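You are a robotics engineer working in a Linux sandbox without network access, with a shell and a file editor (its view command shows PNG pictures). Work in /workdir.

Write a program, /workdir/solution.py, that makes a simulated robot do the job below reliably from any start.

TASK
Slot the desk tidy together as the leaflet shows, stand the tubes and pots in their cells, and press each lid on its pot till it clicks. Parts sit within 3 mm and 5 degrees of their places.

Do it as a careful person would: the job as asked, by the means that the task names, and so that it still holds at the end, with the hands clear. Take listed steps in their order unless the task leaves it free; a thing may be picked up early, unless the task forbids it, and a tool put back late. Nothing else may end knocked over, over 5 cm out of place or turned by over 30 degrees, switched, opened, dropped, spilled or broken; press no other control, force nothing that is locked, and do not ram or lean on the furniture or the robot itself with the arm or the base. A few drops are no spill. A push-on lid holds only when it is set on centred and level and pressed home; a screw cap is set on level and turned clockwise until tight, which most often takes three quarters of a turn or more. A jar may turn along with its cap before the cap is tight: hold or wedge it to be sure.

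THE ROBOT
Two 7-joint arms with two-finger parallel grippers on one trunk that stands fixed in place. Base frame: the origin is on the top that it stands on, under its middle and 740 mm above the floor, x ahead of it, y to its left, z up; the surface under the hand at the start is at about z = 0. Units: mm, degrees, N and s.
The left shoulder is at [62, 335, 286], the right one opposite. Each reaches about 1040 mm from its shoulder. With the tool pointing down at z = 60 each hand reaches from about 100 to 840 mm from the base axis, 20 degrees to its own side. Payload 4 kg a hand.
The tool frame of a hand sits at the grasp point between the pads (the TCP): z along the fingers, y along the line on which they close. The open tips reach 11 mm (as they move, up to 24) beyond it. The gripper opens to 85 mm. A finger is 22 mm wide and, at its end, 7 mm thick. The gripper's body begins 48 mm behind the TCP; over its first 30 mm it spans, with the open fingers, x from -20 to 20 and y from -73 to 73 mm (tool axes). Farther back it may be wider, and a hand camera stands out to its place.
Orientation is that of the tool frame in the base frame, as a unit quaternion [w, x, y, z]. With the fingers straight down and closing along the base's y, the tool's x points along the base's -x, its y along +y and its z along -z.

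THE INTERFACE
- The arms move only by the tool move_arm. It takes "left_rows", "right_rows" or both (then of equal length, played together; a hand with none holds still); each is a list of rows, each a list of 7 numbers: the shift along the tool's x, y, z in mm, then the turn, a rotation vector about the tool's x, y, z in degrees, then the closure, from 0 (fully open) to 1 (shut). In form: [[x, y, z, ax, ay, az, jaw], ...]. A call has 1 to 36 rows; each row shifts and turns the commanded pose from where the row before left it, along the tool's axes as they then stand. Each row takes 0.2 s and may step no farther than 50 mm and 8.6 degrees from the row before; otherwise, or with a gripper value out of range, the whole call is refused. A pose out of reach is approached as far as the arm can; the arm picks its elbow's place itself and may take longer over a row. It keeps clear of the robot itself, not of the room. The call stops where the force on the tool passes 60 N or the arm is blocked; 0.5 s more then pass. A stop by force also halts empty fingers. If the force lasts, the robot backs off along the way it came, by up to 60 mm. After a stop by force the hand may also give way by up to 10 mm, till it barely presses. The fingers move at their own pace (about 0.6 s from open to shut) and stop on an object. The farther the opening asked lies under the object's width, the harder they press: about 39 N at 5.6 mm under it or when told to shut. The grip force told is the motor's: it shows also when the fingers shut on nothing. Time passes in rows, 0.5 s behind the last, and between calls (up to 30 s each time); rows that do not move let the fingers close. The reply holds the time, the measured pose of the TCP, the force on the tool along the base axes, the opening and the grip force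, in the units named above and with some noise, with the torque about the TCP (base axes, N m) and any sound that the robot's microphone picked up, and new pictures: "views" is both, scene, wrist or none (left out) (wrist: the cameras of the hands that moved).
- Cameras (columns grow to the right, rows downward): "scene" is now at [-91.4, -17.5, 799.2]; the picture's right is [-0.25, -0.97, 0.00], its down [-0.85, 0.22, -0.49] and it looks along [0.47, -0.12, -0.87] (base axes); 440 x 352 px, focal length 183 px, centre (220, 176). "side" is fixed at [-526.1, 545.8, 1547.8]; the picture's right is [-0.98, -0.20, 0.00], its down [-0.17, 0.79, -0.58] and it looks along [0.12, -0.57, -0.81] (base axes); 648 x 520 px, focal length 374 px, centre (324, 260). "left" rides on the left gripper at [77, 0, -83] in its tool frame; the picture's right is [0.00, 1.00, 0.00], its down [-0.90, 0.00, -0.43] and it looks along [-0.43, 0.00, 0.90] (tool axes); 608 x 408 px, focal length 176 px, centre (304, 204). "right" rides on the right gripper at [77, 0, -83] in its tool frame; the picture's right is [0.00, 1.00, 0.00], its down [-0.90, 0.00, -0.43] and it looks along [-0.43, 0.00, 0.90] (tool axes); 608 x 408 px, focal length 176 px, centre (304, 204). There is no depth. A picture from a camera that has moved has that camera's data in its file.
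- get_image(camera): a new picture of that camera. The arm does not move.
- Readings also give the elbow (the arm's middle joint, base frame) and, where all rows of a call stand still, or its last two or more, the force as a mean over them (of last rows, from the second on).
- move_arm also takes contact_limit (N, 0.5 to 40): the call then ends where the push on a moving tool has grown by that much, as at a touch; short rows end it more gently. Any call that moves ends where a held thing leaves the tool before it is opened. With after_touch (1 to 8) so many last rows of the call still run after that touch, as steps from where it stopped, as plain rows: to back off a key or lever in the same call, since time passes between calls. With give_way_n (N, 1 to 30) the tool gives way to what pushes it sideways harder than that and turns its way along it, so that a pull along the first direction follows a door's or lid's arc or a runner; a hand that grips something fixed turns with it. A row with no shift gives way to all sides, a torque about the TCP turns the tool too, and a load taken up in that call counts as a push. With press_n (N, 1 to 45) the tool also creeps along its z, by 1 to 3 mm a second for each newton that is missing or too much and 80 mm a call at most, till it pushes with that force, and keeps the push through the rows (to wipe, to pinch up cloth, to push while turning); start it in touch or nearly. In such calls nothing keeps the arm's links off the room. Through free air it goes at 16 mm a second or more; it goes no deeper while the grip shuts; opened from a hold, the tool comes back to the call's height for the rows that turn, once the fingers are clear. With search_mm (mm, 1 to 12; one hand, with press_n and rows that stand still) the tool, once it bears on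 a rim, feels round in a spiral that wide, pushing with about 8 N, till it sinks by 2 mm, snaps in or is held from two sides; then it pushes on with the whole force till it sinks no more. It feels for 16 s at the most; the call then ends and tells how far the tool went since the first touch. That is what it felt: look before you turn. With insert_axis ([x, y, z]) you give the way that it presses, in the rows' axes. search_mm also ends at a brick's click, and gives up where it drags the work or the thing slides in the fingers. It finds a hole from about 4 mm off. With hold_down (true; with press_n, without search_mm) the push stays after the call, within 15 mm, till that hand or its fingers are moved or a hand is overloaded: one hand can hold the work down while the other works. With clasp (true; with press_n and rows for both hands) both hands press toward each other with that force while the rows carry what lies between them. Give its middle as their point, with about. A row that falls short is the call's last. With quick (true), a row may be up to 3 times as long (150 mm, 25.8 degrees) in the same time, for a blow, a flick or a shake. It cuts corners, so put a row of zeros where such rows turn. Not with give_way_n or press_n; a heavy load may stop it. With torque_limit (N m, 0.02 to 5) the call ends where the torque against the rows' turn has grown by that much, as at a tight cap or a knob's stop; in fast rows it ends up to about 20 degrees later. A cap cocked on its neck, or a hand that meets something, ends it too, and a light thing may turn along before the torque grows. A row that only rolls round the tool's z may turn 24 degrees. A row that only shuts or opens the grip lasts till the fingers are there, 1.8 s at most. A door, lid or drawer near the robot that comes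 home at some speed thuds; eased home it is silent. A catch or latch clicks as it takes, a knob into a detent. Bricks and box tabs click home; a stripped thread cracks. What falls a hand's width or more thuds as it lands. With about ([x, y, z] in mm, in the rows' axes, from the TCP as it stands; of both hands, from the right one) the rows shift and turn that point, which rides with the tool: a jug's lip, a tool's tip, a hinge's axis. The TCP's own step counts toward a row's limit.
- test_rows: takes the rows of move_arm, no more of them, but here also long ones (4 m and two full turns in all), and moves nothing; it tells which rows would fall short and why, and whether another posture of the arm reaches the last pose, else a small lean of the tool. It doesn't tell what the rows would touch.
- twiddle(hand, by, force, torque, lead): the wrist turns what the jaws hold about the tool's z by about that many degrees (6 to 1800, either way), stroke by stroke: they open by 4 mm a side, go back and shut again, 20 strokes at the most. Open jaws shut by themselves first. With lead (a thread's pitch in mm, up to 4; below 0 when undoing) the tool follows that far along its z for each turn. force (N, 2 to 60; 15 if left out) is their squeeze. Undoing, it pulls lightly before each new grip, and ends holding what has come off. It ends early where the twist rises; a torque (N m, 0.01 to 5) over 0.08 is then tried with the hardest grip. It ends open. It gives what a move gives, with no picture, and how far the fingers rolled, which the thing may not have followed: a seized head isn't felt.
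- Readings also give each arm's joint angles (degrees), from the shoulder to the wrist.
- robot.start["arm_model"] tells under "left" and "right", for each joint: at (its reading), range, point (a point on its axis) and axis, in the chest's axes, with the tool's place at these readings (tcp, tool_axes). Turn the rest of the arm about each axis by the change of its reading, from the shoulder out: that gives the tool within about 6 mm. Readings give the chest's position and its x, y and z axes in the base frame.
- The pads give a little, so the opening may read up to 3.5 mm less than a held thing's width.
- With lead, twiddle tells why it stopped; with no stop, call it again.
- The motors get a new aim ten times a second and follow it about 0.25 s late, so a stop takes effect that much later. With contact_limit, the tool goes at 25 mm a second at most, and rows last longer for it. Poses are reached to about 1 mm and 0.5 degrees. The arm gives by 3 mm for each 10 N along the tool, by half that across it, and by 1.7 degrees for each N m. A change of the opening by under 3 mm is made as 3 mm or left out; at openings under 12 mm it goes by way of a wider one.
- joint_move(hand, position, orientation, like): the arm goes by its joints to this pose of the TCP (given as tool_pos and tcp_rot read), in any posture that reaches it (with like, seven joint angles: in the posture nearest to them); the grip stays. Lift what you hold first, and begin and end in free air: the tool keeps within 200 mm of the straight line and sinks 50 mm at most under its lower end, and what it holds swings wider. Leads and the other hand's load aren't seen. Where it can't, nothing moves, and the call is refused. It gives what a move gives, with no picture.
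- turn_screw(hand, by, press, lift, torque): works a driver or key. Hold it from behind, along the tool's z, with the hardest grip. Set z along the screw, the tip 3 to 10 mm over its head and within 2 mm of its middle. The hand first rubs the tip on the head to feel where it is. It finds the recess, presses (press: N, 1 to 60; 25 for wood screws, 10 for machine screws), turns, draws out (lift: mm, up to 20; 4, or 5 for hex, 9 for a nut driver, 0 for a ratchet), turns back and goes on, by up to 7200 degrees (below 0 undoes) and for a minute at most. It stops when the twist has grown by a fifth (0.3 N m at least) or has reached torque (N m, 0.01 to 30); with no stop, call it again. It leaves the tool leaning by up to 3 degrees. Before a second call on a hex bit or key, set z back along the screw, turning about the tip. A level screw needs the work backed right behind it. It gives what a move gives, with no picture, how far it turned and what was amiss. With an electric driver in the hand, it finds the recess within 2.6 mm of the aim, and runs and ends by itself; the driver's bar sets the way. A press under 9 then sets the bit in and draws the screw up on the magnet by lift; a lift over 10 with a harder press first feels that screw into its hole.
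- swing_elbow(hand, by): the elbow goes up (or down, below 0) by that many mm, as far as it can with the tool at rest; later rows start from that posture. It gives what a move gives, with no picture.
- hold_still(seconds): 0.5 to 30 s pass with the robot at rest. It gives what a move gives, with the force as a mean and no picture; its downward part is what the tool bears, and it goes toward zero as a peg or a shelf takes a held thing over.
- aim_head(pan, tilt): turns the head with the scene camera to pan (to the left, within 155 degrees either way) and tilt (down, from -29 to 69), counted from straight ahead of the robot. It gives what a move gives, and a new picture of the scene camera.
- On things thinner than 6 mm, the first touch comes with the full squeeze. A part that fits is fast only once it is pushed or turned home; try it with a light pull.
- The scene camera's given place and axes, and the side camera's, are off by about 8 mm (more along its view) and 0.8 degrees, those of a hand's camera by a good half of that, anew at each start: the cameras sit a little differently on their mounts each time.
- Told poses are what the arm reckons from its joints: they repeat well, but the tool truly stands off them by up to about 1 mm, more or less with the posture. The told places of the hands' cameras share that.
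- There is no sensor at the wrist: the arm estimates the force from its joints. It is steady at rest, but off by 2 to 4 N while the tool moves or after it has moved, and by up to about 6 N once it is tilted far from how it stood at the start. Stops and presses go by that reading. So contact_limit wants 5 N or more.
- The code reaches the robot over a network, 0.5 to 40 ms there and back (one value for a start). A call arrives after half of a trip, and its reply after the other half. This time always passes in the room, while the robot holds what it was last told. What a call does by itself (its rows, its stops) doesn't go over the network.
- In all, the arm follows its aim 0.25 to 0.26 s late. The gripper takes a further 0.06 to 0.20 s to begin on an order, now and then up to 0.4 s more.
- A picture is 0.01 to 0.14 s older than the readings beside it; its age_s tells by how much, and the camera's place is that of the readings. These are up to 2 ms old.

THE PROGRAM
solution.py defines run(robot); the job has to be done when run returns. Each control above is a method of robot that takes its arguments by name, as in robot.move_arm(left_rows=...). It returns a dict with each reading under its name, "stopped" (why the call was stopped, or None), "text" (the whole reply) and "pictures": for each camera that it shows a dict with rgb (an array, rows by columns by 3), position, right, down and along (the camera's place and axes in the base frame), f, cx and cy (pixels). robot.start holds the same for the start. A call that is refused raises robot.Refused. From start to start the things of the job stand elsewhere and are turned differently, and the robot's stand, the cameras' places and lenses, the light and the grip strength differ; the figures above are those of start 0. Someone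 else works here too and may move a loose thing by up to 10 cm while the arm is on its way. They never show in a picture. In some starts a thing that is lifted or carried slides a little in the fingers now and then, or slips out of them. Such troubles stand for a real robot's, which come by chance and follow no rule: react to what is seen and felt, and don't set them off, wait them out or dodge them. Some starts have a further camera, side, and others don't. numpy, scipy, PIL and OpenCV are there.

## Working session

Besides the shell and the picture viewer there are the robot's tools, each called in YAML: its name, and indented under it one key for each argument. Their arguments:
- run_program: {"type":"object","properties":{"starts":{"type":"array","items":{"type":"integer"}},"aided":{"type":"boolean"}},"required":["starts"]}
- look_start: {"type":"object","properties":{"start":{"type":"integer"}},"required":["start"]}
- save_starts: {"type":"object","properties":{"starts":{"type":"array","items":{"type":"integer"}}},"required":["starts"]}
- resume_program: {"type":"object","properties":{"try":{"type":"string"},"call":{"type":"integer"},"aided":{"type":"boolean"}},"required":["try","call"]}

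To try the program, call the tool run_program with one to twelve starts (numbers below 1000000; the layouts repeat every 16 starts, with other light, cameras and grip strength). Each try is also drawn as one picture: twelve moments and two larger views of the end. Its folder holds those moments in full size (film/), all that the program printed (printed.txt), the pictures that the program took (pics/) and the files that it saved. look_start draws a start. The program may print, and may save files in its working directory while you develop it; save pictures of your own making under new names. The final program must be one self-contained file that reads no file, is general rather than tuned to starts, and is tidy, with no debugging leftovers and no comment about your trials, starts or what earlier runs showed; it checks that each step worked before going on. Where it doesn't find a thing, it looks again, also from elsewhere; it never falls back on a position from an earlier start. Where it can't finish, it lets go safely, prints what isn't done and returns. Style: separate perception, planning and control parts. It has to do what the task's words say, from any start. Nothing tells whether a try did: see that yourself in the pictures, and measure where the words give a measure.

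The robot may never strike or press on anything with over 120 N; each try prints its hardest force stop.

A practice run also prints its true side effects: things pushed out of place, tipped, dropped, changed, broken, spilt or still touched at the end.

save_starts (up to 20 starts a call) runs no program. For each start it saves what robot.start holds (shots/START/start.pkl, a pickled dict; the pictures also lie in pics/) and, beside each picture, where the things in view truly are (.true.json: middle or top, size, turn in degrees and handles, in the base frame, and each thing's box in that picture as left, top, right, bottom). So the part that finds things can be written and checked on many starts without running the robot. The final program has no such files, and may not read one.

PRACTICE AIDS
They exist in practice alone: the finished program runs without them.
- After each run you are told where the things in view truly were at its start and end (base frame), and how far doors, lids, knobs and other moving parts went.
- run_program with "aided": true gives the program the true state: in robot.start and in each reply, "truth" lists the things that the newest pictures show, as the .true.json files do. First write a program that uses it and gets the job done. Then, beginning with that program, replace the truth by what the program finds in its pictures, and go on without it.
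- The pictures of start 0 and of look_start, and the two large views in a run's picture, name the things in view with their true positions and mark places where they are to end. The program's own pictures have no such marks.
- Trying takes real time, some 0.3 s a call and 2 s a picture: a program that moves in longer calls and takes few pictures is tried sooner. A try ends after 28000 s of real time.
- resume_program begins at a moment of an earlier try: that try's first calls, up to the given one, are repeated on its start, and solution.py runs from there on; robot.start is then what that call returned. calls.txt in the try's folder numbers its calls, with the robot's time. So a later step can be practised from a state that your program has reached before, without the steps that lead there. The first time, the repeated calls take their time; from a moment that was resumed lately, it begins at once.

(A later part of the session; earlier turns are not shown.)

```bash
cd /workdir && cat dev/src/20_view.py dev/src/22_search.py
```

```text
# ======================================================================================
# Perception: pictures and the fitting of edges
# ======================================================================================

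class View:
    """A picture of a hand's camera, with the pose of the tool at which it was taken."""

    def __init__(self, picture, tool, opening, mount):
        self.rgb = np.asarray(picture["rgb"], np.float32)
        self.shade = np.log(self.rgb.mean(2) + 15.0)
        self.focal = float(picture["f"])
        self.centre = np.array([picture["cx"] - 0.5, picture["cy"] - 0.5])
        self.tool, self.opening = tool, opening
        self.remount(mount)

    def remount(self, mount):
        self.mount = mount
        self.camera = self.tool @ mount
        self.free = self._free_pixels()

    def _free_pixels(self):
        """The pixels that the hand itself does not cover."""
        covered = np.zeros(self.rgb.shape[:2], np.uint8)
        for box in gripper_boxes(self.opening):
            corners = np.array(list(itertools.product(*box.T)))
            corners[:, 2] = np.maximum(corners[:, 2], -90.0)
            pixels = self.project(corners, self.mount)
            cv2.fillConvexPoly(covered, cv2.convexHull(np.round(pixels).astype(np.int32)), 1)
        covered = cv2.dilate(covered, np.ones((7, 7), np.uint8))
        covered[:3], covered[-3:], covered[:, :3], covered[:, -3:] = 1, 1, 1, 1
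        return 1 - covered

    def project(self, points, camera=None):
        local = (camera or self.camera).local(points)
        return self.centre + self.focal * local[..., :2] / np.maximum(local[..., 2:], 1.0)

    def grain(self, points):
        """How long a stretch of a level face one pixel covers at each point."""
        way = points - self.camera.pos
        depth = np.maximum(way @ self.camera.rot[:, 2], 1.0)
        return np.sqrt(depth ** 3 / np.maximum(-way[..., 2], 1.0)) / self.focal

    def pick(self, image, pixels, method=cv2.INTER_LINEAR):
        """The image's values at any array of pixel positions."""
        pixels = np.clip(pixels, -50, 5000).astype(np.float32)
        flat = pixels.reshape(len(pixels), -1, 2)
        values = cv2.remap(image, flat[..., 0], flat[..., 1], method)
        return values.reshape(pixels.shape[:-1] + image.shape[2:])

    def sees(self, points, blockers=(), margin=1.5):
        seen = self.pick(self.free, self.project(points), cv2.INTER_NEAREST) > 0
        for blocker in blockers:
            seen &= ~blocker.hides(self.camera.pos, points, margin)
        return seen

    def colours(self, points, blockers=()):
        """The colours of those of the points that are in sight."""
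        if not len(points):
            return np.zeros((0, 3), np.float32)
        return self.pick(self.rgb, self.project(points))[self.sees(points, blockers)]


@dataclass
class Edges:
    """Points on a thing's edges, in its own frame.

    Across each edge, going the way of `across`, the colour mix `mix` (weights of the logarithms
    of red, green and blue) falls."""
    points: np.ndarray
    along: np.ndarray
    across: np.ndarray
    mix: np.ndarray
    label: np.ndarray

    def __add__(self, other):
        return Edges(*(np.concatenate(pair) for pair in zip(vars(self).values(), vars(other).values())))

    def __radd__(self, nothing):
        return self

    def __getitem__(self, chosen):
        return Edges(*(values[chosen] for values in vars(self).values()))

    def __len__(self):
        return len(self.points)


BRIGHTNESS = (0.3, 0.5, 0.2)
REDNESS = (1.0, -1.0, 0.0)
WOODINESS = (1.0, -0.5, 0.0)
GREEN = (0.0, 1.0, 0.0)
BLUE = (0.0, 0.0, 1.0)
FLUTES = -1


def line_edge(start, end, across, mix=BRIGHTNESS, label=0, spacing=5.0):
    start, end = np.array(start, float), np.array(end, float)
    count = max(1, round(np.linalg.norm(end - start) / spacing))
    share = (np.arange(count)[:, None] + 0.5) / count
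    return Edges(start + share * (end - start), np.tile(unit(end - start), (count, 1)),
                 np.tile(np.array(across, float), (count, 1)), np.tile(mix, (count, 1)), np.full(count, label))


def circle_edge(radius, z, outward, mix=BRIGHTNESS, label=0, count=48):
    radial = circle(1.0, 0.0, count)
    return Edges(radius * radial + z * UP, np.cross(UP, radial), outward * radial,
                 np.tile(mix, (count, 1)), np.full(count, label))


def silhouette(view, pose, bodies, mix, label=0, spacing=4.0):
    """The outline that a thing made of convex bodies, each given by its corners, shows in the view."""
    eye, solids, outline = pose.local(view.camera.pos), [Solid(corners) for corners in bodies], []
    for corners, solid in zip(bodies, solids):
        ring = corners[cv2.convexHull(view.project(pose.apply(corners)).astype(np.float32), returnPoints=False).ravel()]
        normals = unit(np.cross(np.roll(ring, -1, 0) - ring, ring - eye))
        edges = sum(line_edge(start, end, normal * np.sign(normal @ (start - corners.mean(0))), mix, label, spacing)
                    for start, end, normal in zip(ring, np.roll(ring, -1, 0), normals))
        for other in solids:
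            if other is not solid:
                edges = edges[~other.hides(eye, 4 * edges.points - 3 * eye, 1.0)]
        outline.append(edges)
    return sum(outline)


@dataclass
class Match:
    """Where a picture shows the edge points that it could show."""
    view: View
    edges: Edges
    pixels: np.ndarray
    normals: np.ndarray
    expected: int

    def misfit(self, pose, camera=None):
        """How far each point lies outside its edge in the picture, in pixels."""
        shown = self.view.project(pose.apply(self.edges.points), camera)
        return ((shown - self.pixels) * self.normals).sum(-1)


def match_edges(view, edges, pose, reach, blockers=(), contrast=0.06):
    """Looks, up to `reach` pixels to either side of each edge point, for the steepest fall."""
    edges = edges[view.sees(pose.apply(edges.points), blockers)]
    if not len(edges):
        return Match(view, edges, np.zeros((0, 2)), np.zeros((0, 2)), 0)
    world = pose.apply(edges.points)
    pixels = view.project(world)
    along = unit(view.project(world + 0.1 * edges.along @ pose.rot.T) - pixels)
    normals = np.stack([-along[:, 1], along[:, 0]], -1)
    normals *= np.sign(((view.project(world + 0.1 * edges.across @ pose.rot.T) - pixels) * normals).sum(-1))[:, None]
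    offsets = np.arange(-reach - 1.0, reach + 1.01, 0.25)
    grid = (pixels[:, None, None] + offsets[None, :, None, None] * normals[:, None, None]
            + np.arange(-1.5, 1.6)[None, None, :, None] * along[:, None, None])
    colours = view.pick(view.rgb, grid, cv2.INTER_CUBIC).mean(2)
    scale = colours.mean(1, keepdims=True) + 12.0
    profile = (colours / scale * edges.mix[:, None]).sum(-1)
    fall = profile[:, :-6] - profile[:, 6:]
    offsets = offsets[3:-3]
    peak = (fall[:, 1:-1] >= fall[:, :-2]) & (fall[:, 1:-1] >= fall[:, 2:])
    nearness = 1.0 - 0.4 * (offsets[1:-1] / reach) ** 2
    best = (fall[:, 1:-1] * peak * nearness).argmax(1) + 1
    index = np.arange(len(best))
    before, at, after = fall[index, best - 1], fall[index, best], fall[index, best + 1]
    found = offsets[best] + 0.125 * np.clip((before - after) / np.minimum(before - 2 * at + after, -1e-9), -2, 2)
    good = peak[index, best - 1] & (at > contrast)
    return Match(view, edges[good], (pixels + found[:, None] * normals)[good], normals[good], len(edges))


def match_flutes(view, panel, placed, pose, reach, blockers=()):
    """Looks to either side of a panel's top edge for the zigzag of its corrugation.

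    `placed` is the panel's pose in the frame of the thing that is fitted."""
    period = FLUTE / math.hypot(1.0, panel.slope)
    middles = np.arange(period - panel.half_length, panel.half_length - period, period)
    edges = Edges(placed.apply(np.c_[0 * middles, middles, panel.top(middles)]),
                  *(np.tile(row, (len(middles), 1)) for row in (placed.rot[:, 1], placed.rot[:, 0], BRIGHTNESS)),
                  np.full(len(middles), FLUTES))
    world, along = pose.apply(edges.points), pose.rot @ placed.rot @ [0.0, 1.0, panel.slope]
    lengthwise = view.project(world + period * along) - view.project(world)
    seen = view.sees(world, blockers, -0.5) & (np.linalg.norm(lengthwise, axis=1) > 3.2)
    edges, world, lengthwise = edges[seen], world[seen], lengthwise[seen]
    if not len(edges):
        return Match(view, edges, np.zeros((0, 2)), np.zeros((0, 2)), 0)
    across = pose.rot @ placed.rot[:, 0]
    offsets, steps = 0.25 * np.arange(-4 * reach - 5, 4 * reach + 6), np.arange(-9.5, 10.0) / 8
    grid = world[:, None, None] + offsets[:, None, None] * across + period * steps[:, None] * along
    window = np.hanning(len(steps) + 2)[1:-1]
    shades = view.pick(view.shade, view.project(grid), cv2.INTER_CUBIC)
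    waves = (shades - (shades @ window / window.sum())[..., None]) @ (window * np.exp(2j * np.pi * steps)) / window.sum()
    left, right = waves[:, :-10], waves[:, 10:]
    strength = np.abs(left - right) - np.abs(left + right)
    best = strength.argmax(1)
    good = (strength.max(1) > 0.015) & (best > 0) & (best < strength.shape[1] - 1)
    pixels = view.project(world + offsets[best + 5, None] * across)
    return Match(view, edges[good], pixels[good], unit(lengthwise[good, ::-1] * [-1, 1]), len(edges))


@dataclass
class Fit:
    pose: Pose
    matches: list

    def share(self, *labels, within=0.9):
        """The share of the edge points in view that lie on an edge of the picture."""
        return self.count(*labels, within=within) / max(1, sum(match.expected for match in self.matches))

    def count(self, *labels, within=0.9):
        return sum(int(((np.abs(match.misfit(self.pose)) < within)
                        & (np.isin(match.edges.label, labels) | (not labels))).sum()) for match in self.matches)


FLAT = (60.0, 60.0, 0.0, 0.0, 0.0, 30.0)


def fit_edges(views, edges, guess, slack=FLAT, reaches=(5, 3, 2), blockers=(), contrast=0.06, panels=()):
    """Moves a thing from the guess till its edges, and the tops of its panels, lie on those of the pictures.

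    `slack` tells how far it is expected to be off, along and about each of its own axes."""
    slack = np.array(slack, float)
    loose = slack > 0
    change, matches = np.zeros(loose.sum()), []

    def moved(values):
        six = np.zeros(6)
        six[loose] = values
        return guess.nudged(six)

    def misfits(values):
        pose = moved(values)
        return np.concatenate([match.misfit(pose) for match in matches] + [0.5 * values / slack[loose]])

    for reach in reaches:
        pose = moved(change)
        matches = [match_edges(view, edges(view, pose) if callable(edges) else edges, pose, reach, blockers, contrast)
                   for view in views if edges is not None]
        matches += [match_flutes(view, panel, placed, pose, reach + 0.5, blockers) for view in views for panel, placed in panels]
        change = least_squares(misfits, change, loss="cauchy", f_scale=reach / 4, max_nfev=25, xtol=1e-4).x
    return Fit(moved(change), matches)


class Area:
    """A grid over a part of the table."""

    def __init__(self, low, high, step=2.0):
        self.step = step
        self.x, self.y = np.meshgrid(np.arange(low[0], high[0], step), np.arange(low[1], high[1], step))

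    def slopes(self, views, z, mix):
        """Which way the colour mix rises at the height z, as a mean over the views that show the place."""
        points = np.stack([self.x, self.y, np.full_like(self.x, z)], -1)
        total, seen = np.zeros((2, *self.x.shape), np.float32), np.zeros(self.x.shape, np.float32)
        for view in views:
            pixels = view.project(points)
            shown = view.pick(view.free, pixels, cv2.INTER_NEAREST) * (view.grain(points) < 5.0)
            if shown.any():
                image = cv2.GaussianBlur(view.pick(np.log(view.rgb + 12.0) @ np.float32(mix), pixels), (0, 0), 0.8)
                slope = np.array(np.gradient(image, self.step)[::-1])
                total += shown * slope / (np.hypot(*slope) + 0.025)
                seen += shown
        return total / np.maximum(seen, min(len(views), 2.0))

    def search(self, views, edges, yaws=(0.0,), count=1, apart=20.0):
        """The places, best first, where a thing's level edges agree with the views: (score, pose) pairs."""
        kinds, kind = np.unique(np.c_[edges.points[:, 2], edges.mix], axis=0, return_inverse=True)
        slopes = [self.slopes(views, row[0], row[1:]) for row in kinds]
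        radius = math.ceil(np.linalg.norm(edges.points[:, :2], axis=1).max() / self.step) + 1
        best, best_yaw = np.full(self.x.shape, -1.0), np.zeros(self.x.shape)
        for yaw in yaws:
            cells = np.round(edges.points @ about_z(yaw).T / self.step).astype(int) + radius
            across, score = edges.across @ about_z(yaw).T, 0.0
            for index, slope in enumerate(slopes):
                chosen = kind.ravel() == index
                for axis in (0, 1):
                    kernel = np.zeros((2 * radius + 1,) * 2, np.float32)
                    np.add.at(kernel, (cells[chosen, 1], cells[chosen, 0]), -across[chosen, axis] / len(edges))
                    score = score + cv2.filter2D(slope[axis], -1, kernel, borderType=cv2.BORDER_CONSTANT)
            best_yaw[score > best] = yaw
            best = np.maximum(best, score)
        found = []
        for _ in range(count):
            at = np.unravel_index(best.argmax(), best.shape)
            found.append((float(best[at]), level(self.x[at], self.y[at], 0.0, best_yaw[at])))
            best[np.hypot(self.x - self.x[at], self.y - self.y[at]) < apart] = -1.0
        return found


def around(place, radius, step=2.0):
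    return Area(place[:2] - radius, place[:2] + radius, step)


TABLE = ((-40.0, -520.0), (700.0, 440.0))
```

```bash
cd /workdir && cat dev/src/25_base.py dev/src/26_parts.py
```

```text
GROOVE_EDGE, SIDE_EDGE, BACK_EDGE, RED_EDGE = range(4)


def base_edges(outline):
    (hu, hv), (gu, gv), z = BASE_HALF, GROOVE_HALF, BASE_TOP
    edges = sum(line_edge([u + s * gu, -gv + 5, z], [u + s * gu, gv - 5, z], [-s, 0, 0], label=GROOVE_EDGE)
                for u in GROOVES for s in (-1, 1))
    edges += sum(line_edge([s * hu, -gv + 4, z], [s * hu, hv - 4, z], [s, 0, 0], outline, SIDE_EDGE) for s in (-1, 1))
    edges += line_edge([-hu + 4, hv, z], [hu - 4, hv, z], [0, 1, 0], outline, BACK_EDGE, 3)
    edges += sum(line_edge([u + 7, -gv, z], [u + PITCH - 7, -gv, z], [0, -1, 0], GREEN, RED_EDGE, 3)
                 for u in GROOVES[:-1])
    return edges + line_edge([-hu + 4, -hv, z], [hu - 4, -hv, z], [0, -1, 0], REDNESS, RED_EDGE, 3)


BASE_EDGES = base_edges(BRIGHTNESS)
SHADED_BASE_EDGES = base_edges(WOODINESS)


def calibrate(views, base):
    """The camera's true mount and the base's pose, from views of the bare base."""
    start = views[0].mount
    places = [fit_edges([view], BASE_EDGES, base, (60, 60, 8, 0, 0, 30), (7, 5, 3, 2)) for view in views]
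    matches = [place.matches[0] for place in places if place.share() > 0.5]
    slack = np.array([5.0, 5.0, 8.0, 1.0, 1.0, 1.0, 50.0, 50.0, 0.1, 30.0, 1.0])

    def unpack(values):
        return start.nudged(values[:6]), base.nudged([*values[6:9], 0.0, 0.0, values[9]])

    def misfits(values):
        mount, pose = unpack(values)
        return np.concatenate([match.misfit(pose, match.view.tool @ mount) + values[10] * (match.edges.mix[:, 1] > 0)
                               for match in matches])

    values = np.zeros(11)
    for scale in (2.0, 0.5, 0.4):
        values = least_squares(lambda v: np.r_[misfits(v), 0.3 * v / slack], values, loss="soft_l1", f_scale=scale).x
        mount, pose = unpack(values)
        for view in views:
            view.remount(mount)
        matches = [match_edges(view, BASE_EDGES, pose, 2) for view in views]
    return mount, Fit(pose, matches)


def front_redness(views, base):
    """How much redder the views show the base's front edge than its back edge."""
    def redness(v):
        points = base.apply([[u, v, BASE_TOP] for u in np.arange(-90.0, 91.0, 6.0)])
        colours = np.concatenate([view.colours(points) for view in views]) + 12.0
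        return np.median(np.log(colours) @ REDNESS) if len(colours) else 0.0

    return redness(-FRONT_STRIPE) - redness(FRONT_STRIPE)


def find_bare_base(view):
    """The base as one view shows it, with a camera that may sit some way off its told place."""
    plain = BASE_EDGES[BASE_EDGES.label == GROOVE_EDGE]
    (_, guess), = Area(*TABLE, 3.0).search([view], BASE_EDGES[BASE_EDGES.label != RED_EDGE], np.arange(0.0, 180.0, 3.0))
    guess = fit_edges([view], plain, guess, (60, 0, 10, 0, 0, 30), (3, 2)).pose
    fits = [fit_edges([view], BASE_EDGES, guess.nudged([0, along, 0, 0, 0, yaw]), (60, 60, 10, 0, 0, 30), (3, 2, 2))
            for yaw in (0.0, 180.0) for along in (-3.5, 3.5)]
    return max(fits, key=lambda fit: front_redness([view], fit.pose) + fit.share())


def tidy_edges(scene):
    """The base's edges that the fitted panels leave open."""
    edges = SHADED_BASE_EDGES
    for panel in set(SLOPING) & set(scene.fitted):
        edges = edges[(edges.label != GROOVE_EDGE) | (np.abs(edges.points[:, 0] - panel.home.pos[0]) > 5.0)]
    return edges


def fit_tidy(views, scene, guess, blockers=(), reaches=(4, 3, 2)):
    """The base's pose near the guess, by its own edges and by the tops of the panels in it."""
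    blockers = [*blockers, *replace(scene, base=guess).solids()]
    panels = [(part, part.home) for part in scene.fitted if isinstance(part, Panel)]
    return fit_edges(views, tidy_edges(scene), guess, (2, 2, 0, 0, 0, 1), reaches, blockers, panels=panels)


def find_tidy(views, scene, blockers=()):
    """The base's pose after it has been moved."""
    yaws = scene.base.yaw + np.arange(-60.0, 61.0, 3.0)
    places = around(scene.base.pos, 140.0, 3.0).search(views, tidy_edges(scene), yaws, count=8, apart=10.0)
    fits = [fit_tidy(views, scene, fit_tidy(views, scene, place, blockers, (6, 4)).pose, blockers) for _, place in places]
    return max(fits, key=lambda fit: fit.share() * min(1.0, fit.count() / 60))


def tray_edges(rack, z, mix):
    corners = block(rack.half, 0.0)[[0, 2, 6, 4]] + z * UP
    return sum(line_edge(a + 3 * unit(b - a), b - 3 * unit(b - a), unit((a + b) * [1, 1, 0]), mix, spacing=3.0)
               for a, b in zip(corners, np.roll(corners, -1, 0)))


def fit_rack(views, rack, guess, panels):
    """The rack's pose near the guess, by its tray and by the panels that still stand in it."""
    seats = [(panel, rack.seat(panel)) for panel in panels]
    blockers = [Solid((guess @ seat).apply(panel.corners())) for panel, seat in seats]
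    return fit_edges(views, tray_edges(rack, RACK_TOP, (0.6, 0.4, 0.0)), guess, FLAT, (4, 2, 2), blockers, panels=seats)


def find_rack(views, close_views, rack, base):
    """The full rack: found by its outline against the mat, turned the right way by its panels' tops."""
    bodies = [block(rack.half, RACK_TOP)] + [rack.seat(panel).apply(panel.corners()) for panel in rack.panels]
    places = Area(*TABLE, 3.0).search(views, tray_edges(rack, 0.7 * RACK_TOP, REDNESS), np.arange(0.0, 180.0, 3.0), 6, 40.0)
    fits = [fit_edges(views, lambda view, pose: silhouette(view, pose, bodies, REDNESS), spun(place, spin),
                      FLAT, (4, 2, 2), contrast=0.12)
            for _, place in places for spin in (0.0, 180.0) if apart(place, base) > 100.0]
    place = max(fits, key=Fit.share).pose
    return max((fit_rack(views + close_views, rack, spun(place, spin), rack.panels) for spin in (0.0, 180.0)),
               key=lambda fit: fit.count(FLUTES))


def fit_standing_panel(views, panel, guess, blockers=()):
    """Where an upright panel's top edge lies, across its board."""
    return fit_edges(views, None, guess, (3, 0, 0, 0, 0, 2), (3, 2), blockers, panels=[(panel, level(0, 0, 0))])


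def tint(part, colours):
    """How well each of the colours agrees with the part's, from 0 to 1."""
    hue, saturation, _ = cv2.cvtColor(np.float32(colours)[None] / 255.0, cv2.COLOR_RGB2HSV)[0].T
    least = 0.12 if part.colour[1] > 30.0 else 0.33
    return np.exp(-(wrap(hue - part.colour[0]) / part.colour[1]) ** 2) * np.clip((saturation - least) / 0.15, 0.0, 1.0)


def chroma(part):
    """The colour mix in which the part stands out, whatever the light."""
    logs = np.log(cv2.cvtColor(np.float32([[[part.colour[0], 0.65, 1.0]]]), cv2.COLOR_HSV2RGB)[0, 0])
    return tuple(2.0 * (logs - logs.mean()) / np.ptp(logs))


def colour_share(part, views, pose, blockers=()):
    """How much of a cup's wall, or of a lid's disc, shows the part's colour."""
    colours = []
    for view in views:
        if isinstance(part, Lid):
            points = np.r_[circle(13.0, LID_DISC), circle(18.0, LID_DISC)]
        else:
            points = np.concatenate([circle(CUP_RADIUS, z) for z in np.linspace(8.0, part.height - 8.0, 6)])
            facing = (unit(pose.local(view.camera.pos) - points) * points)[:, :2].sum(1) / CUP_RADIUS
            points = points[facing > 0.15]
        colours.append(view.colours(pose.apply(points), blockers))
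    colours = np.concatenate(colours)
    return float(tint(part, colours).mean()) if len(colours) > 8 else 0.0


def top_edges(part):
    """The edges of a cup's white rim, or of a lid's disc."""
    if isinstance(part, Lid):
        return circle_edge(CUP_RADIUS, (PLUG + LID_DISC) / 2, 1.0, chroma(part))
    return circle_edge(CUP_BORE, part.height, -1.0) + circle_edge(CUP_RADIUS, part.height, 1.0, BLUE)


def fit_round(views, part, guess, blockers=(), reaches=(4, 2, 2), slack=(20, 20, 0, 0, 0, 0)):
    """A cup's or a lid's pose near the guess."""
    def disc(view, pose):
        return silhouette(view, pose, [cylinder(CUP_RADIUS, PLUG, LID_DISC)], chroma(part), spacing=2.5)

    return fit_edges(views, disc if isinstance(part, Lid) else top_edges(part), guess, slack, reaches, blockers, 0.12)


@dataclass
class Sighting:
    sureness: float
    pose: Pose


def sight_round(views, part, guess, blockers=()):
    """A cup or a lid near the guess, and how sure it is by shape and colour that it is this one."""
    fit = fit_round(views, part, guess, blockers)
    sureness = fit.share(within=1.2) * min(1.0, fit.count(within=1.2) / 16) * colour_share(part, views, fit.pose, blockers)
    if isinstance(part, Lid):
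        knob = np.concatenate([view.colours(fit.pose.apply(circle(3.0, part.height, 6))) for view in views])
        sureness *= 1.0 - (np.median(tint(part, knob)) if len(knob) else 0.0)
    return Sighting(sureness, fit.pose)


def find_round(views, part, area, scene):
    """The likeliest place in the area for a cup or a lid that stands on the table."""
    taken = [pose for other, pose in scene.poses(but=[part]).items() if not isinstance(other, Panel)]
    places = [place for _, place in area.search(views, top_edges(part), count=8)
              if all(apart(place, pose) > 35.0 for pose in taken)]
    sightings = [sight_round(views, part, place, scene.solids(but=[part])) for place in places]
    return max(sightings, key=lambda sighting: sighting.sureness, default=Sighting(0.0, None))
```

```bash
cd /workdir && cat dev/src/28_held.py dev/src/35_plan.py
```

```text
def flute_pattern(view, panel, held, along):
    """The zigzag on a held panel's top edge at these places along it, free of light and shade."""
    points = np.stack(np.broadcast_arrays(np.array([-1.3, 0.0, 1.3]), along[:, None], panel.top(along)[:, None]), -1)
    pixels = view.project(held.apply(points), view.mount)
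    left, middle, right = view.pick(view.shade, pixels, cv2.INTER_CUBIC).T
    pattern = np.array([left - right, 0.5 * (left + middle + right) / 3])
    pattern -= gaussian_filter1d(pattern, 12.0)
    return pattern / np.sqrt(gaussian_filter1d((pattern ** 2).sum(0), 16.0) + 0.03 ** 2)


def panel_slip(panel, held, before, now):
    """The panel's pose in the tool's frame, from how its top edge has moved since the view `before`."""
    along = np.arange(-panel.half_length - 25.0, panel.half_length + 25.0, 0.25)
    old, new = (flute_pattern(view, panel, held, along) for view in (before, now))
    chosen = np.flatnonzero(np.abs(along) < panel.half_length + 1.0)[::3]
    eye, pivot = held.local(now.mount.pos) @ [0, 1, 1j], held.local(np.zeros(3)) @ [0, 1, 1j] - 14j
    edge = along[chosen] + 1j * panel.top(along[chosen])

    def likeness(slips):
        moved = (edge - pivot) * np.exp(1j * np.radians(slips[:, 2:])) + pivot + slips[:, :1] + 1j * slips[:, 1:2]
        ray = moved - eye
        seen_at = eye.real + ray.real * (panel.top(eye.real) - eye.imag) / (ray.imag - panel.slope * ray.real)
        return sum(np.interp(seen_at, along, b) @ a[chosen] for a, b in zip(old, new)) / len(chosen)

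    slips = np.array(list(itertools.product(np.arange(-12, 12.1, 0.75), np.arange(-15, 6.1, 1.0), np.arange(-12, 12.1, 1.0))))
    fine = np.array(list(itertools.product(np.linspace(-1, 1, 9), repeat=3)))
    for _ in range(2):
        scores = likeness(slips) - 0.012 * np.linalg.norm(slips, axis=1)
        slip = slips[scores.argmax()]
        slips = slip + fine
    middle = np.array([0.0, pivot.real, pivot.imag])
    moved = Pose(middle + [0.0, slip[0], slip[1]], turn([slip[2], 0.0, 0.0])) @ level(*-middle)
    return held @ moved if likeness(slip[None])[0] > likeness(np.zeros((1, 3)))[0] + 0.05 else held


def round_slip(part, held, before, now):
    """A cup's or a lid's pose in the tool's frame, from how its outline has moved since the view `before`."""
    def outline(view, pose):
        if isinstance(part, Lid):
            return silhouette(view, pose, [cylinder(CUP_RADIUS, PLUG, LID_DISC)], chroma(part), spacing=2.0)
        wall = silhouette(view, pose, [cylinder(CUP_RADIUS, 0.0, part.height)], chroma(part), spacing=3.0)
        return wall[wall.points[:, 2] < part.height - 6.0] + top_edges(part)

    def fit(view, guess):
        slack = (5, 1, 0, 0, 0, 0) if isinstance(part, Lid) else (0.6, 0.1, 0.3, 0.1, 1.0, 0)
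        found = fit_edges([view], outline, view.tool @ guess, slack, (5, 3, 2), contrast=0.12)
        return view.tool.inverse() @ found.pose, found.count()

    old, _ = fit(before, held)
    fits = [fit(now, old)]
    if isinstance(part, Cup):
        top = old.nudged([0, 0, part.height, 0, 0, 0])
        fits += [fit(now, top.nudged([0, 0, -sunk, 0, tilt, 0]) @ level(0, 0, -part.height))
                 for tilt in (-5.0, 0.0, 5.0) for sunk in (0.0, 5.0)]
    slip = old.inverse() @ max(fits, key=lambda pair: pair[1] + 6 * (pair is fits[0]))[0]
    top_moved = np.linalg.norm(slip.apply(part.height * UP) - part.height * UP)
    return held @ slip if top_moved > 1.5 or np.linalg.norm(turn_vector(slip.rot)) > 1.3 else held


@dataclass
class Hold:
    """A part in a hand: the tool's pose in the part's frame, as taken and as it now is, and the view at the grip."""
    part: Part
    taken: Pose
    grasp: Pose
    reference: View

    def update(self, view):
        slip = panel_slip if isinstance(self.part, Panel) else round_slip
        self.grasp = slip(self.part, self.taken.inverse(), self.reference, view).inverse()

    def pose(self, tool):
        return tool @ self.grasp.inverse()

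    def solid(self, tool):
        return Solid(self.pose(tool).apply(self.part.corners()))


# ======================================================================================
# Planning
# ======================================================================================

TALLEST = BASE_TOP + max(tube.height for tube in TUBES)
LOOKING_HEIGHT = TALLEST + 40.0
COLUMN_RADIUS = 52.0
LEAFLET_FOOT, LEAFLET_SLOPE = 75.0, 1.3


def robot_outline(arms):
    """Points on the robot's post and on the columns of its arms."""
    plate = [[x, y, 115.0] for x in (-70, 0, 40, 70) for y in (-22, 0, 22)]
    pole = [circle(22.0, z, 10) + [10.0 - 0.146 * (z - 110.0), 0.0, 0.0] for z in range(110, 600, 30)]
    columns = [circle(COLUMN_RADIUS, z, 16) + [*arm.shoulder[:2], 0.0] for arm in arms for z in range(20, 380, 30)]
    return np.concatenate([plate, circle(42.0, 80.0), *pole, *columns])


def leaflet_outline(scene, free):
    """Points on the slope of the leaflets, which lean back behind the slotted panels, except at a free place."""
    rack = scene.racks[RACKS[1]]
    points = rack.apply([[LEAFLET_FOOT + back, y, LEAFLET_SLOPE * back]
                         for back in range(0, 200, 10) for y in range(-230, 600, 15)])
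    return points[np.abs(rack.local(points)[:, 1] - rack.local(free)[1]) > 45.0]


def clearance(tool, opening, points):
    """How near the hand comes to any of the points; below zero it overlaps them."""
    local = tool.local(points)
    local = local[(np.abs(local[:, :2]).max(1) < 125.0) & (local[:, 2] < 50.0)]
    boxes = np.concatenate([gripper_boxes(opening), CAMERA_AND_WRIST])
    outside = np.abs(local[:, None] - boxes.mean(1)) - np.abs(boxes[:, 1] - boxes[:, 0]) / 2
    distance = np.linalg.norm(np.maximum(outside, 0.0), axis=-1) + np.minimum(outside.max(-1), 0.0)
    return distance.min(initial=30.0)


def approach_opening(part):
    return part.width + (10.0 if isinstance(part, Panel) else 14.0)


def release_opening(part):
    return part.width + (5.0 if isinstance(part, Cup) else 7.0)


def grasps(part):
    """The ways to hold the part, cheapest first: (cost, the tool's pose in the part's frame)."""
    def hold(top, depth, heading=0.0, lean=0.0, along=0.0):
        reach = tip_reach(part.width) * math.cos(math.radians(lean)) + 7.0 * math.sin(math.radians(lean))
        return pointing_down([0.0, along, top - depth + reach], heading, lean)

    if isinstance(part, Panel):
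        ways = [(1.2 * (20.0 - depth) + 0.5 * abs(along) + 3.0 * (heading < 0), hold(part.top(along), depth, heading, 0, along))
                for depth in (20.0, 14.0) for heading in (90.0, -90.0) for along in (0.0, -12.0, 12.0, -28.0, 28.0)]
    else:
        depths = (12.0,) if isinstance(part, Lid) else (20.0, 15.0, 11.5)
        ways = [(0.4 * lean + 0.4 * (depths[0] - depth), hold(part.height, depth, 0.0, lean))
                for depth in depths for lean in (0.0, 12.0, 24.0, 34.0)]
    return sorted(ways, key=lambda way: way[0])


@dataclass
class Plan:
    """Which arm holds a part how, and how the part's frame is spun where it is taken and where it is put."""
    arm: object
    grasp: Pose
    spin_from: float
    spin_to: float
    cost: float


def pose_cost(arm, tool, opening, points):
    """How awkward it is to come down to this pose; infinite where it can't be done."""
    low, high = arm.posture(tool), arm.posture(tool.at_height(LOOKING_HEIGHT + 60.0))
    if low is None or high is None or abs(low[6]) > 158.0:
        return math.inf
    room = clearance(tool, opening, points)
    strain = max(0.0, 45.0 - high[3]) + max(0.0, low[3] - 130.0) + max(0.0, abs(low[6]) - 140.0)
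    return 0.4 * strain + (60.0 / (room + 1.0) if room > 0.0 else 60.0 - 30.0 * room)


def obstacles(part, scene, arms):
    others = [pose.apply(other.outline()) for other, pose in scene.poses(but=[part]).items()]
    return np.concatenate([robot_outline(arms), leaflet_outline(scene, scene.poses()[part].pos), *others])


def plans(part, target, scene, arms, working):
    """The better ways to take the part to the target pose, best first."""
    points = obstacles(part, scene, arms)
    ends = [(place, opening, points[np.linalg.norm(points[:, :2] - place.pos[:2], axis=1) < 260.0])
            for place, opening in ((scene.poses()[part], approach_opening(part)), (target, release_opening(part)))]
    spins = np.array([0.0] if isinstance(part, Panel) else np.arange(0.0, 360.0, 10.0))
    found = []
    for cost, grasp in grasps(part):
        if len(found) > 3 and cost > min(plan.cost for plan in found):
            break
        for arm in arms:
            costs, rolls = [], []
            for place, opening, near in ends:
                tools = [spun(place, spin) @ grasp for spin in spins]
                costs.append(np.array([pose_cost(arm, tool, opening, near) for tool in tools]))
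                rolls.append(np.array([arm.roll(tool) for tool in tools]))
            total = (cost + 5.0 * (arm is not working) + costs[0][:, None] + costs[1]
                     + 0.01 * (np.abs(rolls[0][:, None] - rolls[1]) + np.abs(rolls[0][:, None] - arm.joints[6])))
            first, second = np.unravel_index(total.argmin(), total.shape)
            if np.isfinite(total.min()):
                found.append(Plan(arm, grasp, spins[first], spins[second], total.min()))
    return sorted(found, key=lambda plan: plan.cost)


def straight(start, goal, step=40.0, spin=None):
    """Poses along the straight way to the goal; `spin` is the turn about the vertical on the way."""
    spin = wrap(goal.heading - start.heading) if spin is None else spin
    rest = turn_vector((about_z(spin) @ start.rot).T @ goal.rot)
    count = max(1, math.ceil(max(np.linalg.norm(goal.pos - start.pos) / step, (abs(spin) + np.linalg.norm(rest)) / 8.4)))
    return [Pose(start.pos + share * (goal.pos - start.pos), about_z(share * spin) @ start.rot @ turn(share * rest))
            for share in np.arange(1, count + 1) / count]


def kept_off(arm, tool):
    """The pose moved out from the post and the arm's own column, to where the hand can turn freely."""
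    for centre, radius in ((np.zeros(2), 150.0), (arm.shoulder[:2], 210.0)):
        way = tool.pos[:2] - centre
        tool = tool.shifted(np.r_[unit(way) * max(0.0, radius - np.linalg.norm(way)), 0.0])
    return tool


def route(arm, goal, height):
    """Rows that go up to the height at least, across without overrunning the last joint, and down to the goal."""
    start, end = (pose.at_height(max(pose.pos[2], height)) for pose in (arm.aim, goal))
    roll = arm.roll(end) - arm.joints[6] - wrap(arm.roll(start) - arm.joints[6])
    spin = wrap(arm.way(end) - arm.way(start)) - arm.mirror * roll
    across = [kept_off(arm, pose) for pose in straight(kept_off(arm, start), kept_off(arm, end), spin=spin)]
    poses = [arm.aim]
    for pose in [start, kept_off(arm, start), *across, end, goal]:
        step = poses[-1].inverse() @ pose
        if np.linalg.norm(step.pos) > 0.01 or np.linalg.norm(turn_vector(step.rot)) > 0.01:
            poses += straight(poses[-1], pose, 45.0)
        if (pose is start or pose is end) and abs(pose.pos[2] - (arm.aim if pose is start else goal).pos[2]) > 20.0:
            poses.append(pose)
    return poses[1:] or [goal]


def viewpoint(arm, target, heading, lean=0.0, distance=250.0, aside=0.0):
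    """A tool pose from which the camera has the target in clear view."""
    tool = pointing_down(np.zeros(3), heading, lean)
    sight = about_z(heading) @ turn([0.0, -lean - 15.0, 0.0]) @ -UP
    tool = tool.shifted(target - distance * sight - tool.rot @ CAMERA_MOUNT.pos + aside * tool.rot[:, 1])
    tool = kept_off(arm, tool.at_height(max(tool.pos[2], LOOKING_HEIGHT)))
    return tool if abs(arm.roll(tool)) < 160.0 else viewpoint(arm, target, heading + 15.0, lean, distance, aside)


def calibration_poses(arm, base):
    """Poses that show the base from all round, in the order that turns the wrist least."""
    way = bearing(base.pos - arm.shoulder)
    poses = [viewpoint(arm, base.apply(BASE_TOP * UP), way + heading, lean, distance, aside)
             for heading, lean, distance, aside in ((60, 0, 280, -60), (75, -12, 240, 60), (150, 10, 260, 60),
                                                    (170, -10, 240, -60), (240, 0, 240, 30), (300, 0, 240, -30))]
    return sorted(poses, key=arm.roll, reverse=bool(arm.joints[6] > 0))


def overview_poses(arm, place, distance=300.0):
    """Poses that show a place from three sides, as far as the arm reaches them."""
    way = bearing(place - arm.shoulder)
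    poses = [viewpoint(arm, place, way + heading, 0.0, distance) for heading in (90.0, 180.0, 270.0)]
    return sorted((pose for pose in poses if arm.posture(pose) is not None), key=arm.roll, reverse=bool(arm.joints[6] > 0))


def tilt_in(panel, hold, aside):
    """A sloping panel's way into its groove, which is hardly longer than it, as poses in the base's frame.

    One lower corner dips in first, slides to the groove's end, and the rest is let down after it."""
    end = -1.0 if hold.taken.heading > 0 else 1.0
    u = panel.home.pos[0] + aside

    def corner_at(v, z, pitch):
        return Pose([u, end * v, z], turn([-end * pitch, 0.0, 0.0])) @ level(0.0, -end * panel.half_length, 0.0)

    near, far = panel.half_length - 3.5, panel.half_length + 0.9
    dip = [corner_at(near, z, 4.0) for z in np.linspace(BASE_TOP + 3.0, BASE_TOP - 5.0, 5)]
    slide = [corner_at(v, BASE_TOP - 5.0, 4.0) for v in np.linspace(near, far, 5)[1:]]
    let_down = [corner_at(far + 1.2 * share, BASE_TOP - 5.0, 4.0 - 4.0 * share) for share in np.arange(1, 7) / 6]
    sink = [corner_at(far + 1.2, z, 0.0) for z in np.linspace(BASE_TOP - 6.5, GROOVE_FLOOR - 3.5, 5)]
    return dip, slide + let_down + sink


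def entry_height(part):
    """How far above its place a part is still free of the tidy."""
    if isinstance(part, Panel):
        return part.height + 5.0
    return 14.0 if isinstance(part, Lid) else 70.0 if part in TUBES else 56.0


def survey_poses(arm):
    """Two high poses that show the arm's half of the table, and one that keeps it out of the other's way."""
    if arm.side == "left":
        return [pointing_down([250, 60, 380], 90), pointing_down([400, 150, 380], 180)], pointing_down([330, 480, 360], 170)
    return [pointing_down([400, -270, 380], 180), pointing_down([220, -170, 380], 270)], pointing_down([330, -500, 360], 190)
```

```bash
cd /workdir && cat dev/src/40_arm.py dev/src/50_job.py
```

```text
# ======================================================================================
# Control
# ======================================================================================

class Arm:
    """One arm: its readings, its moves and its camera."""

    def __init__(self, robot, side):
        self.robot, self.side = robot, side
        self.mirror = 1.0 if side == "left" else -1.0
        self.mount = CAMERA_MOUNT
        self.reply = robot.start
        self.aim = self.pose
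        self.asked = self.opening
        joints = np.array(robot.start["arm_model"][side]["point"]) + robot.start["chest position"]
        self.shoulder = np.array([*joints[0, :2], joints[1, 2]])
        self.upper_arm = np.linalg.norm(joints[3] - joints[1])
        self.forearm = np.linalg.norm(joints[5] - joints[3])
        self.hand_length = np.linalg.norm(self.pose.pos - joints[5])

    @property
    def pose(self):
        w, x, y, z = self.reply[f"{self.side}_tcp_rot"]
        return Pose(self.reply[f"{self.side}_tool_pos"], Rotation.from_quat([x, y, z, w]).as_matrix())

    @property
    def opening(self):
        return self.reply[f"{self.side}_opening"]

    @property
    def force(self):
        return np.array(self.reply[f"{self.side}_contact_force"])

    @property
    def joints(self):
        return np.array(self.reply[f"{self.side}_joint angles"])

    def posture(self, tool):
        """The joint angles for a pose with the fingers down and the elbow up; None out of reach."""
        wrist = tool.pos - self.hand_length * tool.rot[:, 2] - self.shoulder
        span, a, b = np.linalg.norm(wrist), self.upper_arm, self.forearm
        bend = (span ** 2 - a ** 2 - b ** 2) / (2 * a * b)
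        if not -0.81 < bend < 0.97:
            return None
        elbow = math.degrees(math.acos(bend))
        lift = math.degrees(math.acos(wrist[2] / span) - math.acos((span ** 2 + a ** 2 - b ** 2) / (2 * a * span)))
        return np.array([-self.mirror * bearing(wrist), lift, 0.0, elbow, 0.0, 180.0 - lift - elbow, self.roll(tool)])

    def way(self, tool):
        """The bearing of the wrist from the shoulder."""
        return bearing(tool.pos - self.hand_length * tool.rot[:, 2] - self.shoulder)

    def roll(self, tool):
        """The angle of the last joint."""
        return wrap(180.0 + self.mirror * (self.way(tool) - tool.heading))

    def _rows(self, poses):
        closure = float(np.clip(1.0 - self.asked / FULL_OPENING, 0.0, 1.0))
        rows, before = [], self.aim
        for pose in poses:
            step = before.inverse() @ pose
            rows.append([*map(float, step.pos), *map(float, turn_vector(step.rot)), closure])
            before = pose
        return rows

    def follow(self, poses, **options):
        """Moves through the poses, one a row.  Returns why it stopped early, or None."""
        for first in range(0, len(poses), 36):
            part = poses[first:first + 36]
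            self.reply = self.robot.move_arm(**{f"{self.side}_rows": self._rows(part)}, **options)
            way = np.linalg.norm(part[-1].pos - self.aim.pos)
            off = part[-1].inverse() @ self.pose
            six = np.r_[off.pos, turn_vector(off.rot)]
            short = np.linalg.norm(six[:3]) > 6.0 or np.linalg.norm(six[3:]) > 3.0
            if self.reply["stopped"] or "press_n" in options or short:
                self.aim = self.pose
                return self.reply["stopped"] or (None if "press_n" in options else "fell short")
            # Rows are steps from the pose last commanded, which is known only by where the tool got to.
            trust = 0.7 if way > 60.0 else 0.3
            self.aim = part[-1].nudged(six * np.repeat([trust, 0.3 * trust], 3))
        return None

    def move(self, goal, step=40.0, **options):
        return self.follow(straight(self.aim, goal, step), **options)

    def settle(self, goal, within=0.5, angle=0.4, tries=4):
        """Trims the aim till the measured pose is at the goal."""
        for _ in range(tries):
            shift, twist = goal.pos - self.pose.pos, turn_vector(goal.rot @ self.pose.rot.T)
            if np.linalg.norm(shift[:2]) < within and abs(shift[2]) < 1.0 and np.abs(twist).max() < angle:
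                break
            trim = np.where(np.abs(twist) < 0.8 * angle, 0.0, 0.6 * twist)
            self.move(Pose(self.aim.pos + 0.6 * shift, turn(trim) @ self.aim.rot))

    def guide(self, start, poses, **options):
        """Follows the poses with the trim that the tool has got at the start."""
        trim = start.inverse() @ self.aim
        return self.follow([pose @ trim for pose in poses], **options)

    def heard(self, *sounds):
        return any(sound in line for line in self.reply["text"].splitlines() if "heard" in line for sound in sounds)

    def grip(self, opening):
        self.asked = opening
        self.follow([self.aim] * 3)

    def look(self):
        self.follow([self.aim], views="wrist")
        picture = self.reply["pictures"][self.side]
        axes = np.array([picture["right"], picture["down"], picture["along"]]).T
        tool = Pose(self.pose.pos, Rotation.from_matrix(axes @ CAMERA_MOUNT.rot.T).as_matrix())
        return View(picture, tool, self.opening, self.mount)

    def swing_to(self, goal):
        """Goes to the pose by the joints, into the posture with the elbow up."""
        x, y, z, w = Rotation.from_matrix(goal.rot).as_quat()
        self.reply = self.robot.joint_move(hand=self.side, position=goal.pos.tolist(), orientation=[w, x, y, z],
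                                           like=self.posture(goal).tolist())
        self.aim = self.pose

    def raise_elbow(self):
        """Undoes the elbow's drift, which would in the end run a joint into its stop."""
        if abs(self.joints[2]) > 15.0:
            self.reply = self.robot.swing_elbow(hand=self.side, by=300.0)
            self.aim = self.pose

    def travel(self, goal, height=LOOKING_HEIGHT):
        """Goes over to the goal, at the height at least.  Returns why it didn't get there, or None."""
        for _ in range(3):
            stopped = self.follow(route(self, goal, height))
            if stopped in (None, "fell short"):
                self.raise_elbow()
            if stopped != "fell short":
                break
        return stopped


class Stuck(Exception):
    """The job can't be finished."""


class Dropped(Exception):
    """The held part has left the fingers."""


SURE = 0.22


class Job:
    def __init__(self, robot):
        self.arms = [Arm(robot, "right"), Arm(robot, "left")]
        self.scene = Scene()
        self.hold = None

    # ----- getting about -----

    def use(self, arm):
        if arm is not self.arm:
            self.go(survey_poses(self.arm)[1])
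            self.arm = arm

    def go(self, goal, height=LOOKING_HEIGHT):
        stopped = self.arm.travel(goal, height)
        self.check_hold()
        if stopped:
            raise Stuck(f"the {self.arm.side} arm didn't get through ({stopped})")

    def check_hold(self):
        if self.hold and self.arm.opening < self.hold.part.width / 2:
            raise Dropped

    def views_from(self, poses):
        views = []
        for pose in poses:
            self.go(pose)
            views.append(self.arm.look())
        return views

    def overview(self, place, distance=300.0):
        """Views of a place from three sides."""
        if not self.hold:
            self.arm.asked = FULL_OPENING
        return self.views_from(overview_poses(self.arm, place, distance))

    # ----- finding things -----

    def survey(self):
        """Finds the base, sets each hand's camera true on it, and finds the parts."""
        self.arms[1].swing_to(survey_poses(self.arms[1])[1])
        self.arms[0].swing_to(survey_poses(self.arms[0])[0][0])
        views, close_views = [], []
        for arm in self.arms:
            self.use(arm)
            own = self.views_from(survey_poses(arm)[0])
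            close_views += self.set_camera_true(own)
            for view in own:
                view.remount(arm.mount)
            views += own
        for rack in RACKS:
            self.locate_rack(rack, views, close_views)
        for part in TUBES + POTS + LIDS:
            sighting = find_round(views, part, Area(*TABLE), self.scene)
            note('found', part, sighting)
            if sighting.sureness > SURE:
                self.scene.loose[part] = sighting.pose

    def set_camera_true(self, views):
        for _ in range(3):
            base = max((find_bare_base(view) for view in views), key=Fit.count)
            if base.share() > 0.6 and base.count() > 150:
                close_views = self.views_from(calibration_poses(self.arm, base.pose))
                mount, fit = calibrate(close_views, base.pose)
                note('calibrated', mount, fit)
                if fit.share() > 0.7 and front_redness(close_views, fit.pose) > 0.1:
                    self.arm.mount, self.scene.base = mount, fit.pose
                    return close_views
            views = self.overview(np.array([250.0, 0.0, 0.0]), 420.0)
        raise Stuck("the base was not found")

    def locate_rack(self, rack, views, close_views):
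        for _ in range(2):
            fit = find_rack(views, close_views, rack, self.scene.base)
            note('rack', rack, fit)
            if fit.count(FLUTES) > 60 and fit.share() > 0.3:
                self.scene.racks[rack] = fit.pose
                self.scene.loose.update({panel: fit.pose @ rack.seat(panel) for panel in rack.panels})
                return
            views, close_views = self.overview(np.array([380.0, 50.0, 0.0]), 380.0), []
        raise Stuck(f"the {rack.name} was not found")

    def search_for(self, part):
        """Looks for a cup or a lid round where it last was, and then all over the table."""
        last = self.scene.loose.pop(part, None)
        rounds = [[last.pos]] if last else []
        for places in rounds + [[np.array([330.0, y, 0.0]) for y in (-230.0, 130.0)]]:
            views = []
            for place in places:
                self.use(min(self.arms, key=lambda arm: np.linalg.norm(arm.shoulder - place) - 250.0 * (arm is self.arm)))
                views += self.overview(place * [1, 1, 0], 380.0)
            sighting = find_round(views, part, Area(*TABLE), self.scene)
            note('searched', part, sighting)
            if sighting.sureness > SURE:
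                self.scene.loose[part] = sighting.pose
                return
        raise Stuck(f"the {part.name} was not found")

    def confirm(self, part, views):
        """Whether the part still stands about where it was; its pose is brought up to date."""
        scene = self.scene
        if isinstance(part, Panel):
            rack = next(rack for rack in RACKS if part in rack.panels)
            fit = fit_rack(views, rack, scene.racks[rack], [panel for panel in rack.panels if panel in scene.loose])
            seat = fit.pose @ rack.seat(part)
            own = fit_standing_panel(views, part, seat)
            note('confirm', part, fit, own)
            if fit.share() > 0.4:
                scene.loose[part] = seat
            return own.share() > 0.25
        sighting = sight_round(views, part, scene.loose[part], scene.solids(but=[part]))
        if sighting.sureness <= SURE:
            sighting = find_round(views[-1:], part, around(scene.loose[part].pos, 130.0), scene)
        note('confirm', part, sighting)
        if sighting.sureness > SURE:
            scene.loose[part] = sighting.pose
        return sighting.sureness > SURE

    def track(self):
        """Looks where the tidy is, and how the held part sits in the fingers."""
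        view = self.arm.look()
        self.check_hold()
        blockers = []
        if self.hold:
            self.hold.update(view)
            blockers = [self.hold.solid(view.tool)]
        fit = fit_tidy([view], self.scene, self.scene.base, blockers)
        note('track', self, fit)
        if fit.share() < 0.45:
            fit = find_tidy([view], self.scene, blockers)
            note('refound', self, fit)
        if fit.share() >= 0.45 and fit.count() > 25:
            self.scene.base = fit.pose
        return view

    # ----- taking a part -----

    def take(self, part):
        """Grips the part where it stands.  Returns the plan for it."""
        scene = self.scene
        for _ in range(5):
            if part not in scene.loose:
                self.search_for(part)
            found = plans(part, scene.base @ part.home, scene, self.arms, self.arm)
            if not found:
                break
            plan, planned_at = found[0], scene.loose[part]
            note('plan', part, plan)
            self.use(plan.arm)
            arm = self.arm

            def grip_pose():
                return spun(scene.loose[part], plan.spin_from) @ plan.grasp

            arm.asked = approach_opening(part)
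            self.go(grip_pose().at_height(LOOKING_HEIGHT))
            views = [arm.look()]
            if not self.confirm(part, views):
                if isinstance(part, Panel):
                    raise Stuck(f"the {part.name} is not in its rack")
                self.search_for(part)
                continue
            if apart(scene.loose[part], planned_at) > 8.0:
                continue
            goal = grip_pose()
            above = goal.shifted(28.0 * UP)
            arm.move(above)
            arm.settle(above)
            touched = arm.guide(above, straight(above, goal, 5.0), contact_limit=8.0)
            views = (views if isinstance(part, Panel) else []) + [arm.look()]
            if not touched and self.confirm(part, views) and apart(grip_pose(), goal) < 3.0:
                arm.grip(part.width - 4.0 if isinstance(part, Cup) else 0.0)
                note('grip', self)
                if abs(arm.opening - part.width) < 2.5:
                    taken = spun(scene.loose.pop(part), plan.spin_from).inverse() @ arm.pose
                    taken.pos[0 if isinstance(part, Panel) else 1] = 0.0
                    self.hold = Hold(part, taken, taken, arm.look())
                    return plan
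            note('missed', self, touched)
            arm.grip(approach_opening(part))
            arm.move(arm.aim.at_height(LOOKING_HEIGHT))
        raise Stuck(f"the {part.name} could not be taken")

    # ----- fitting a part -----

    def tool_for(self, pose):
        """The tool's pose that brings the held part to a pose in the base's frame."""
        return self.scene.base @ pose @ self.hold.grasp

    def misplacement(self, target):
        """How far the held part is off the target: a shift in the base's axes, and the tilt."""
        pose = self.scene.base.inverse() @ self.hold.pose(self.arm.pose)
        return pose.pos - target.pos, math.degrees(math.acos(min(1.0, pose.rot[2, 2])))

    def hover(self, pose):
        """Brings the held part exactly to a pose in the base's frame, after a last look.  Returns the tool's pose."""
        for _ in range(3):
            self.arm.move(self.tool_for(pose.shifted(UP)))
            before = self.tool_for(pose)
            self.track()
            if apart(self.tool_for(pose), before) < 5.0:
                break
        goal = self.tool_for(pose)
        self.arm.move(goal)
        self.arm.settle(goal, 0.3)
        self.check_hold()
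        return goal

    def seated(self, target):
        """Whether the held part has gone all the way down, and level."""
        self.check_hold()
        self.hold.update(self.arm.look())
        shift, tilt = self.misplacement(target)
        note('seated', self, shift, tilt)
        return shift[2] < 2.6 and tilt < (2.0 if isinstance(self.hold.part, Panel) else 4.0)

    def slot_sloping(self, panel, target):
        for aside in (0.0, 0.0, 1.5, -1.5, 3.0, -3.0):
            dip, rest = tilt_in(panel, self.hold, aside)
            start = self.hover(dip[0])
            trim = start.inverse() @ self.arm.aim
            if not self.arm.follow([self.tool_for(pose) @ trim for pose in dip[1:]], contact_limit=6.0):
                self.arm.follow([self.tool_for(pose) @ trim for pose in rest], contact_limit=8.0)
                if self.seated(target):
                    return True
            note('retry', self)
            self.arm.move(self.arm.aim.shifted(14.0 * UP), 4.0)
        return False

    def lower_in(self, part, target):
        for aside in ((0, 0), (0, 0), (1.5, 0), (-1.5, 0), (0, 1.5), (0, -1.5)):
            pose = target.shifted([*aside, 0.0])
            start = self.hover(pose.shifted(entry_height(part) * UP))
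            self.arm.guide(start, straight(start, self.tool_for(pose.shifted(-5.0 * UP)), 4.0), contact_limit=8.0)
            if self.seated(target):
                return True
            self.arm.move(self.arm.aim.at_height(start.pos[2]), 8.0)
        return False

    def press_on(self, lid, target):
        for _ in range(3):
            pose = Pose(self.scene.fitted[lid.pot].pos + (lid.pot.height - PLUG) * UP, target.rot)
            start = self.hover(pose.shifted(entry_height(lid) * UP))
            self.arm.guide(start, straight(start, self.tool_for(pose.shifted(-3.0 * UP)), 2.0), contact_limit=8.0)
            self.check_hold()
            note('touch', self, self.misplacement(pose))
            for options in ({}, {"search_mm": 5.0}):
                self.arm.follow([self.arm.aim] * 10, press_n=28.0, **options)
                note('press', self, self.misplacement(pose))
                if self.arm.heard("snap", "click"):
                    return True
            self.arm.move(self.arm.aim.at_height(start.pos[2]), 4.0)
        return False

    def let_go(self):
        part, self.hold = self.hold.part, None
        self.arm.grip(release_opening(part))
        self.arm.move(self.arm.aim.shifted(25.0 * UP), 8.0)
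        self.arm.move(self.arm.aim.at_height(LOOKING_HEIGHT + 20.0))

    def inspect(self, part, views):
        """Where the views show a fitted part, in the base's frame; None if it isn't at its place."""
        scene = self.scene
        guess, blockers = scene.base @ scene.fitted[part], scene.solids(but=[part])
        if isinstance(part, Panel):
            fit = fit_standing_panel(views, part, guess, blockers)
        else:
            fit = fit_round(views, part, guess, blockers)
        pose = scene.base.inverse() @ fit.pose
        note('inspect', self, part, fit, pose)
        return pose if fit.share() > 0.3 else None

    def install(self, part):
        plan = self.take(part)
        target = spun(part.home, plan.spin_to)
        self.arm.move(self.arm.aim.shifted(15.0 * UP), 5.0)
        height = TALLEST + 15.0 + self.hold.grasp.pos[2]
        for _ in range(3):
            goal = self.tool_for(target).at_height(height)
            self.go(goal, height)
            self.track()
            if apart(self.tool_for(target), goal) < 15.0:
                break
        fitting = self.slot_sloping if part in SLOPING else self.press_on if part in LIDS else self.lower_in
        if not fitting(part, target):
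            raise Stuck(f"the {part.name} would not go in")
        self.let_go()
        self.scene.fitted[part] = part.home
        pose = self.inspect(part, [self.track()])
        if pose and isinstance(part, Cup):
            self.scene.fitted[part] = pose

    def do(self):
        self.survey()
        for part in PARTS:
            try:
                self.install(part)
            except Dropped:
                note('DROPPED', self)
                self.scene.loose[part] = self.hold.pose(self.arm.pose).at_height(0.0)
                self.hold = None
                self.overview(self.scene.loose[part].pos)
                note('lies', self, part)
                if isinstance(part, Panel):
                    raise Stuck("dropped")
                self.search_for(part)
                self.install(part)
        views = self.overview(self.scene.base.apply(50.0 * UP), 260.0)
        self.scene.base = fit_tidy(views, self.scene, self.scene.base).pose
        for part in PARTS:
            self.inspect(part, views)


def run(robot):
    job = Job(robot)
    try:
        job.do()
    except Stuck as trouble:
        print("Not finished:", trouble)
```

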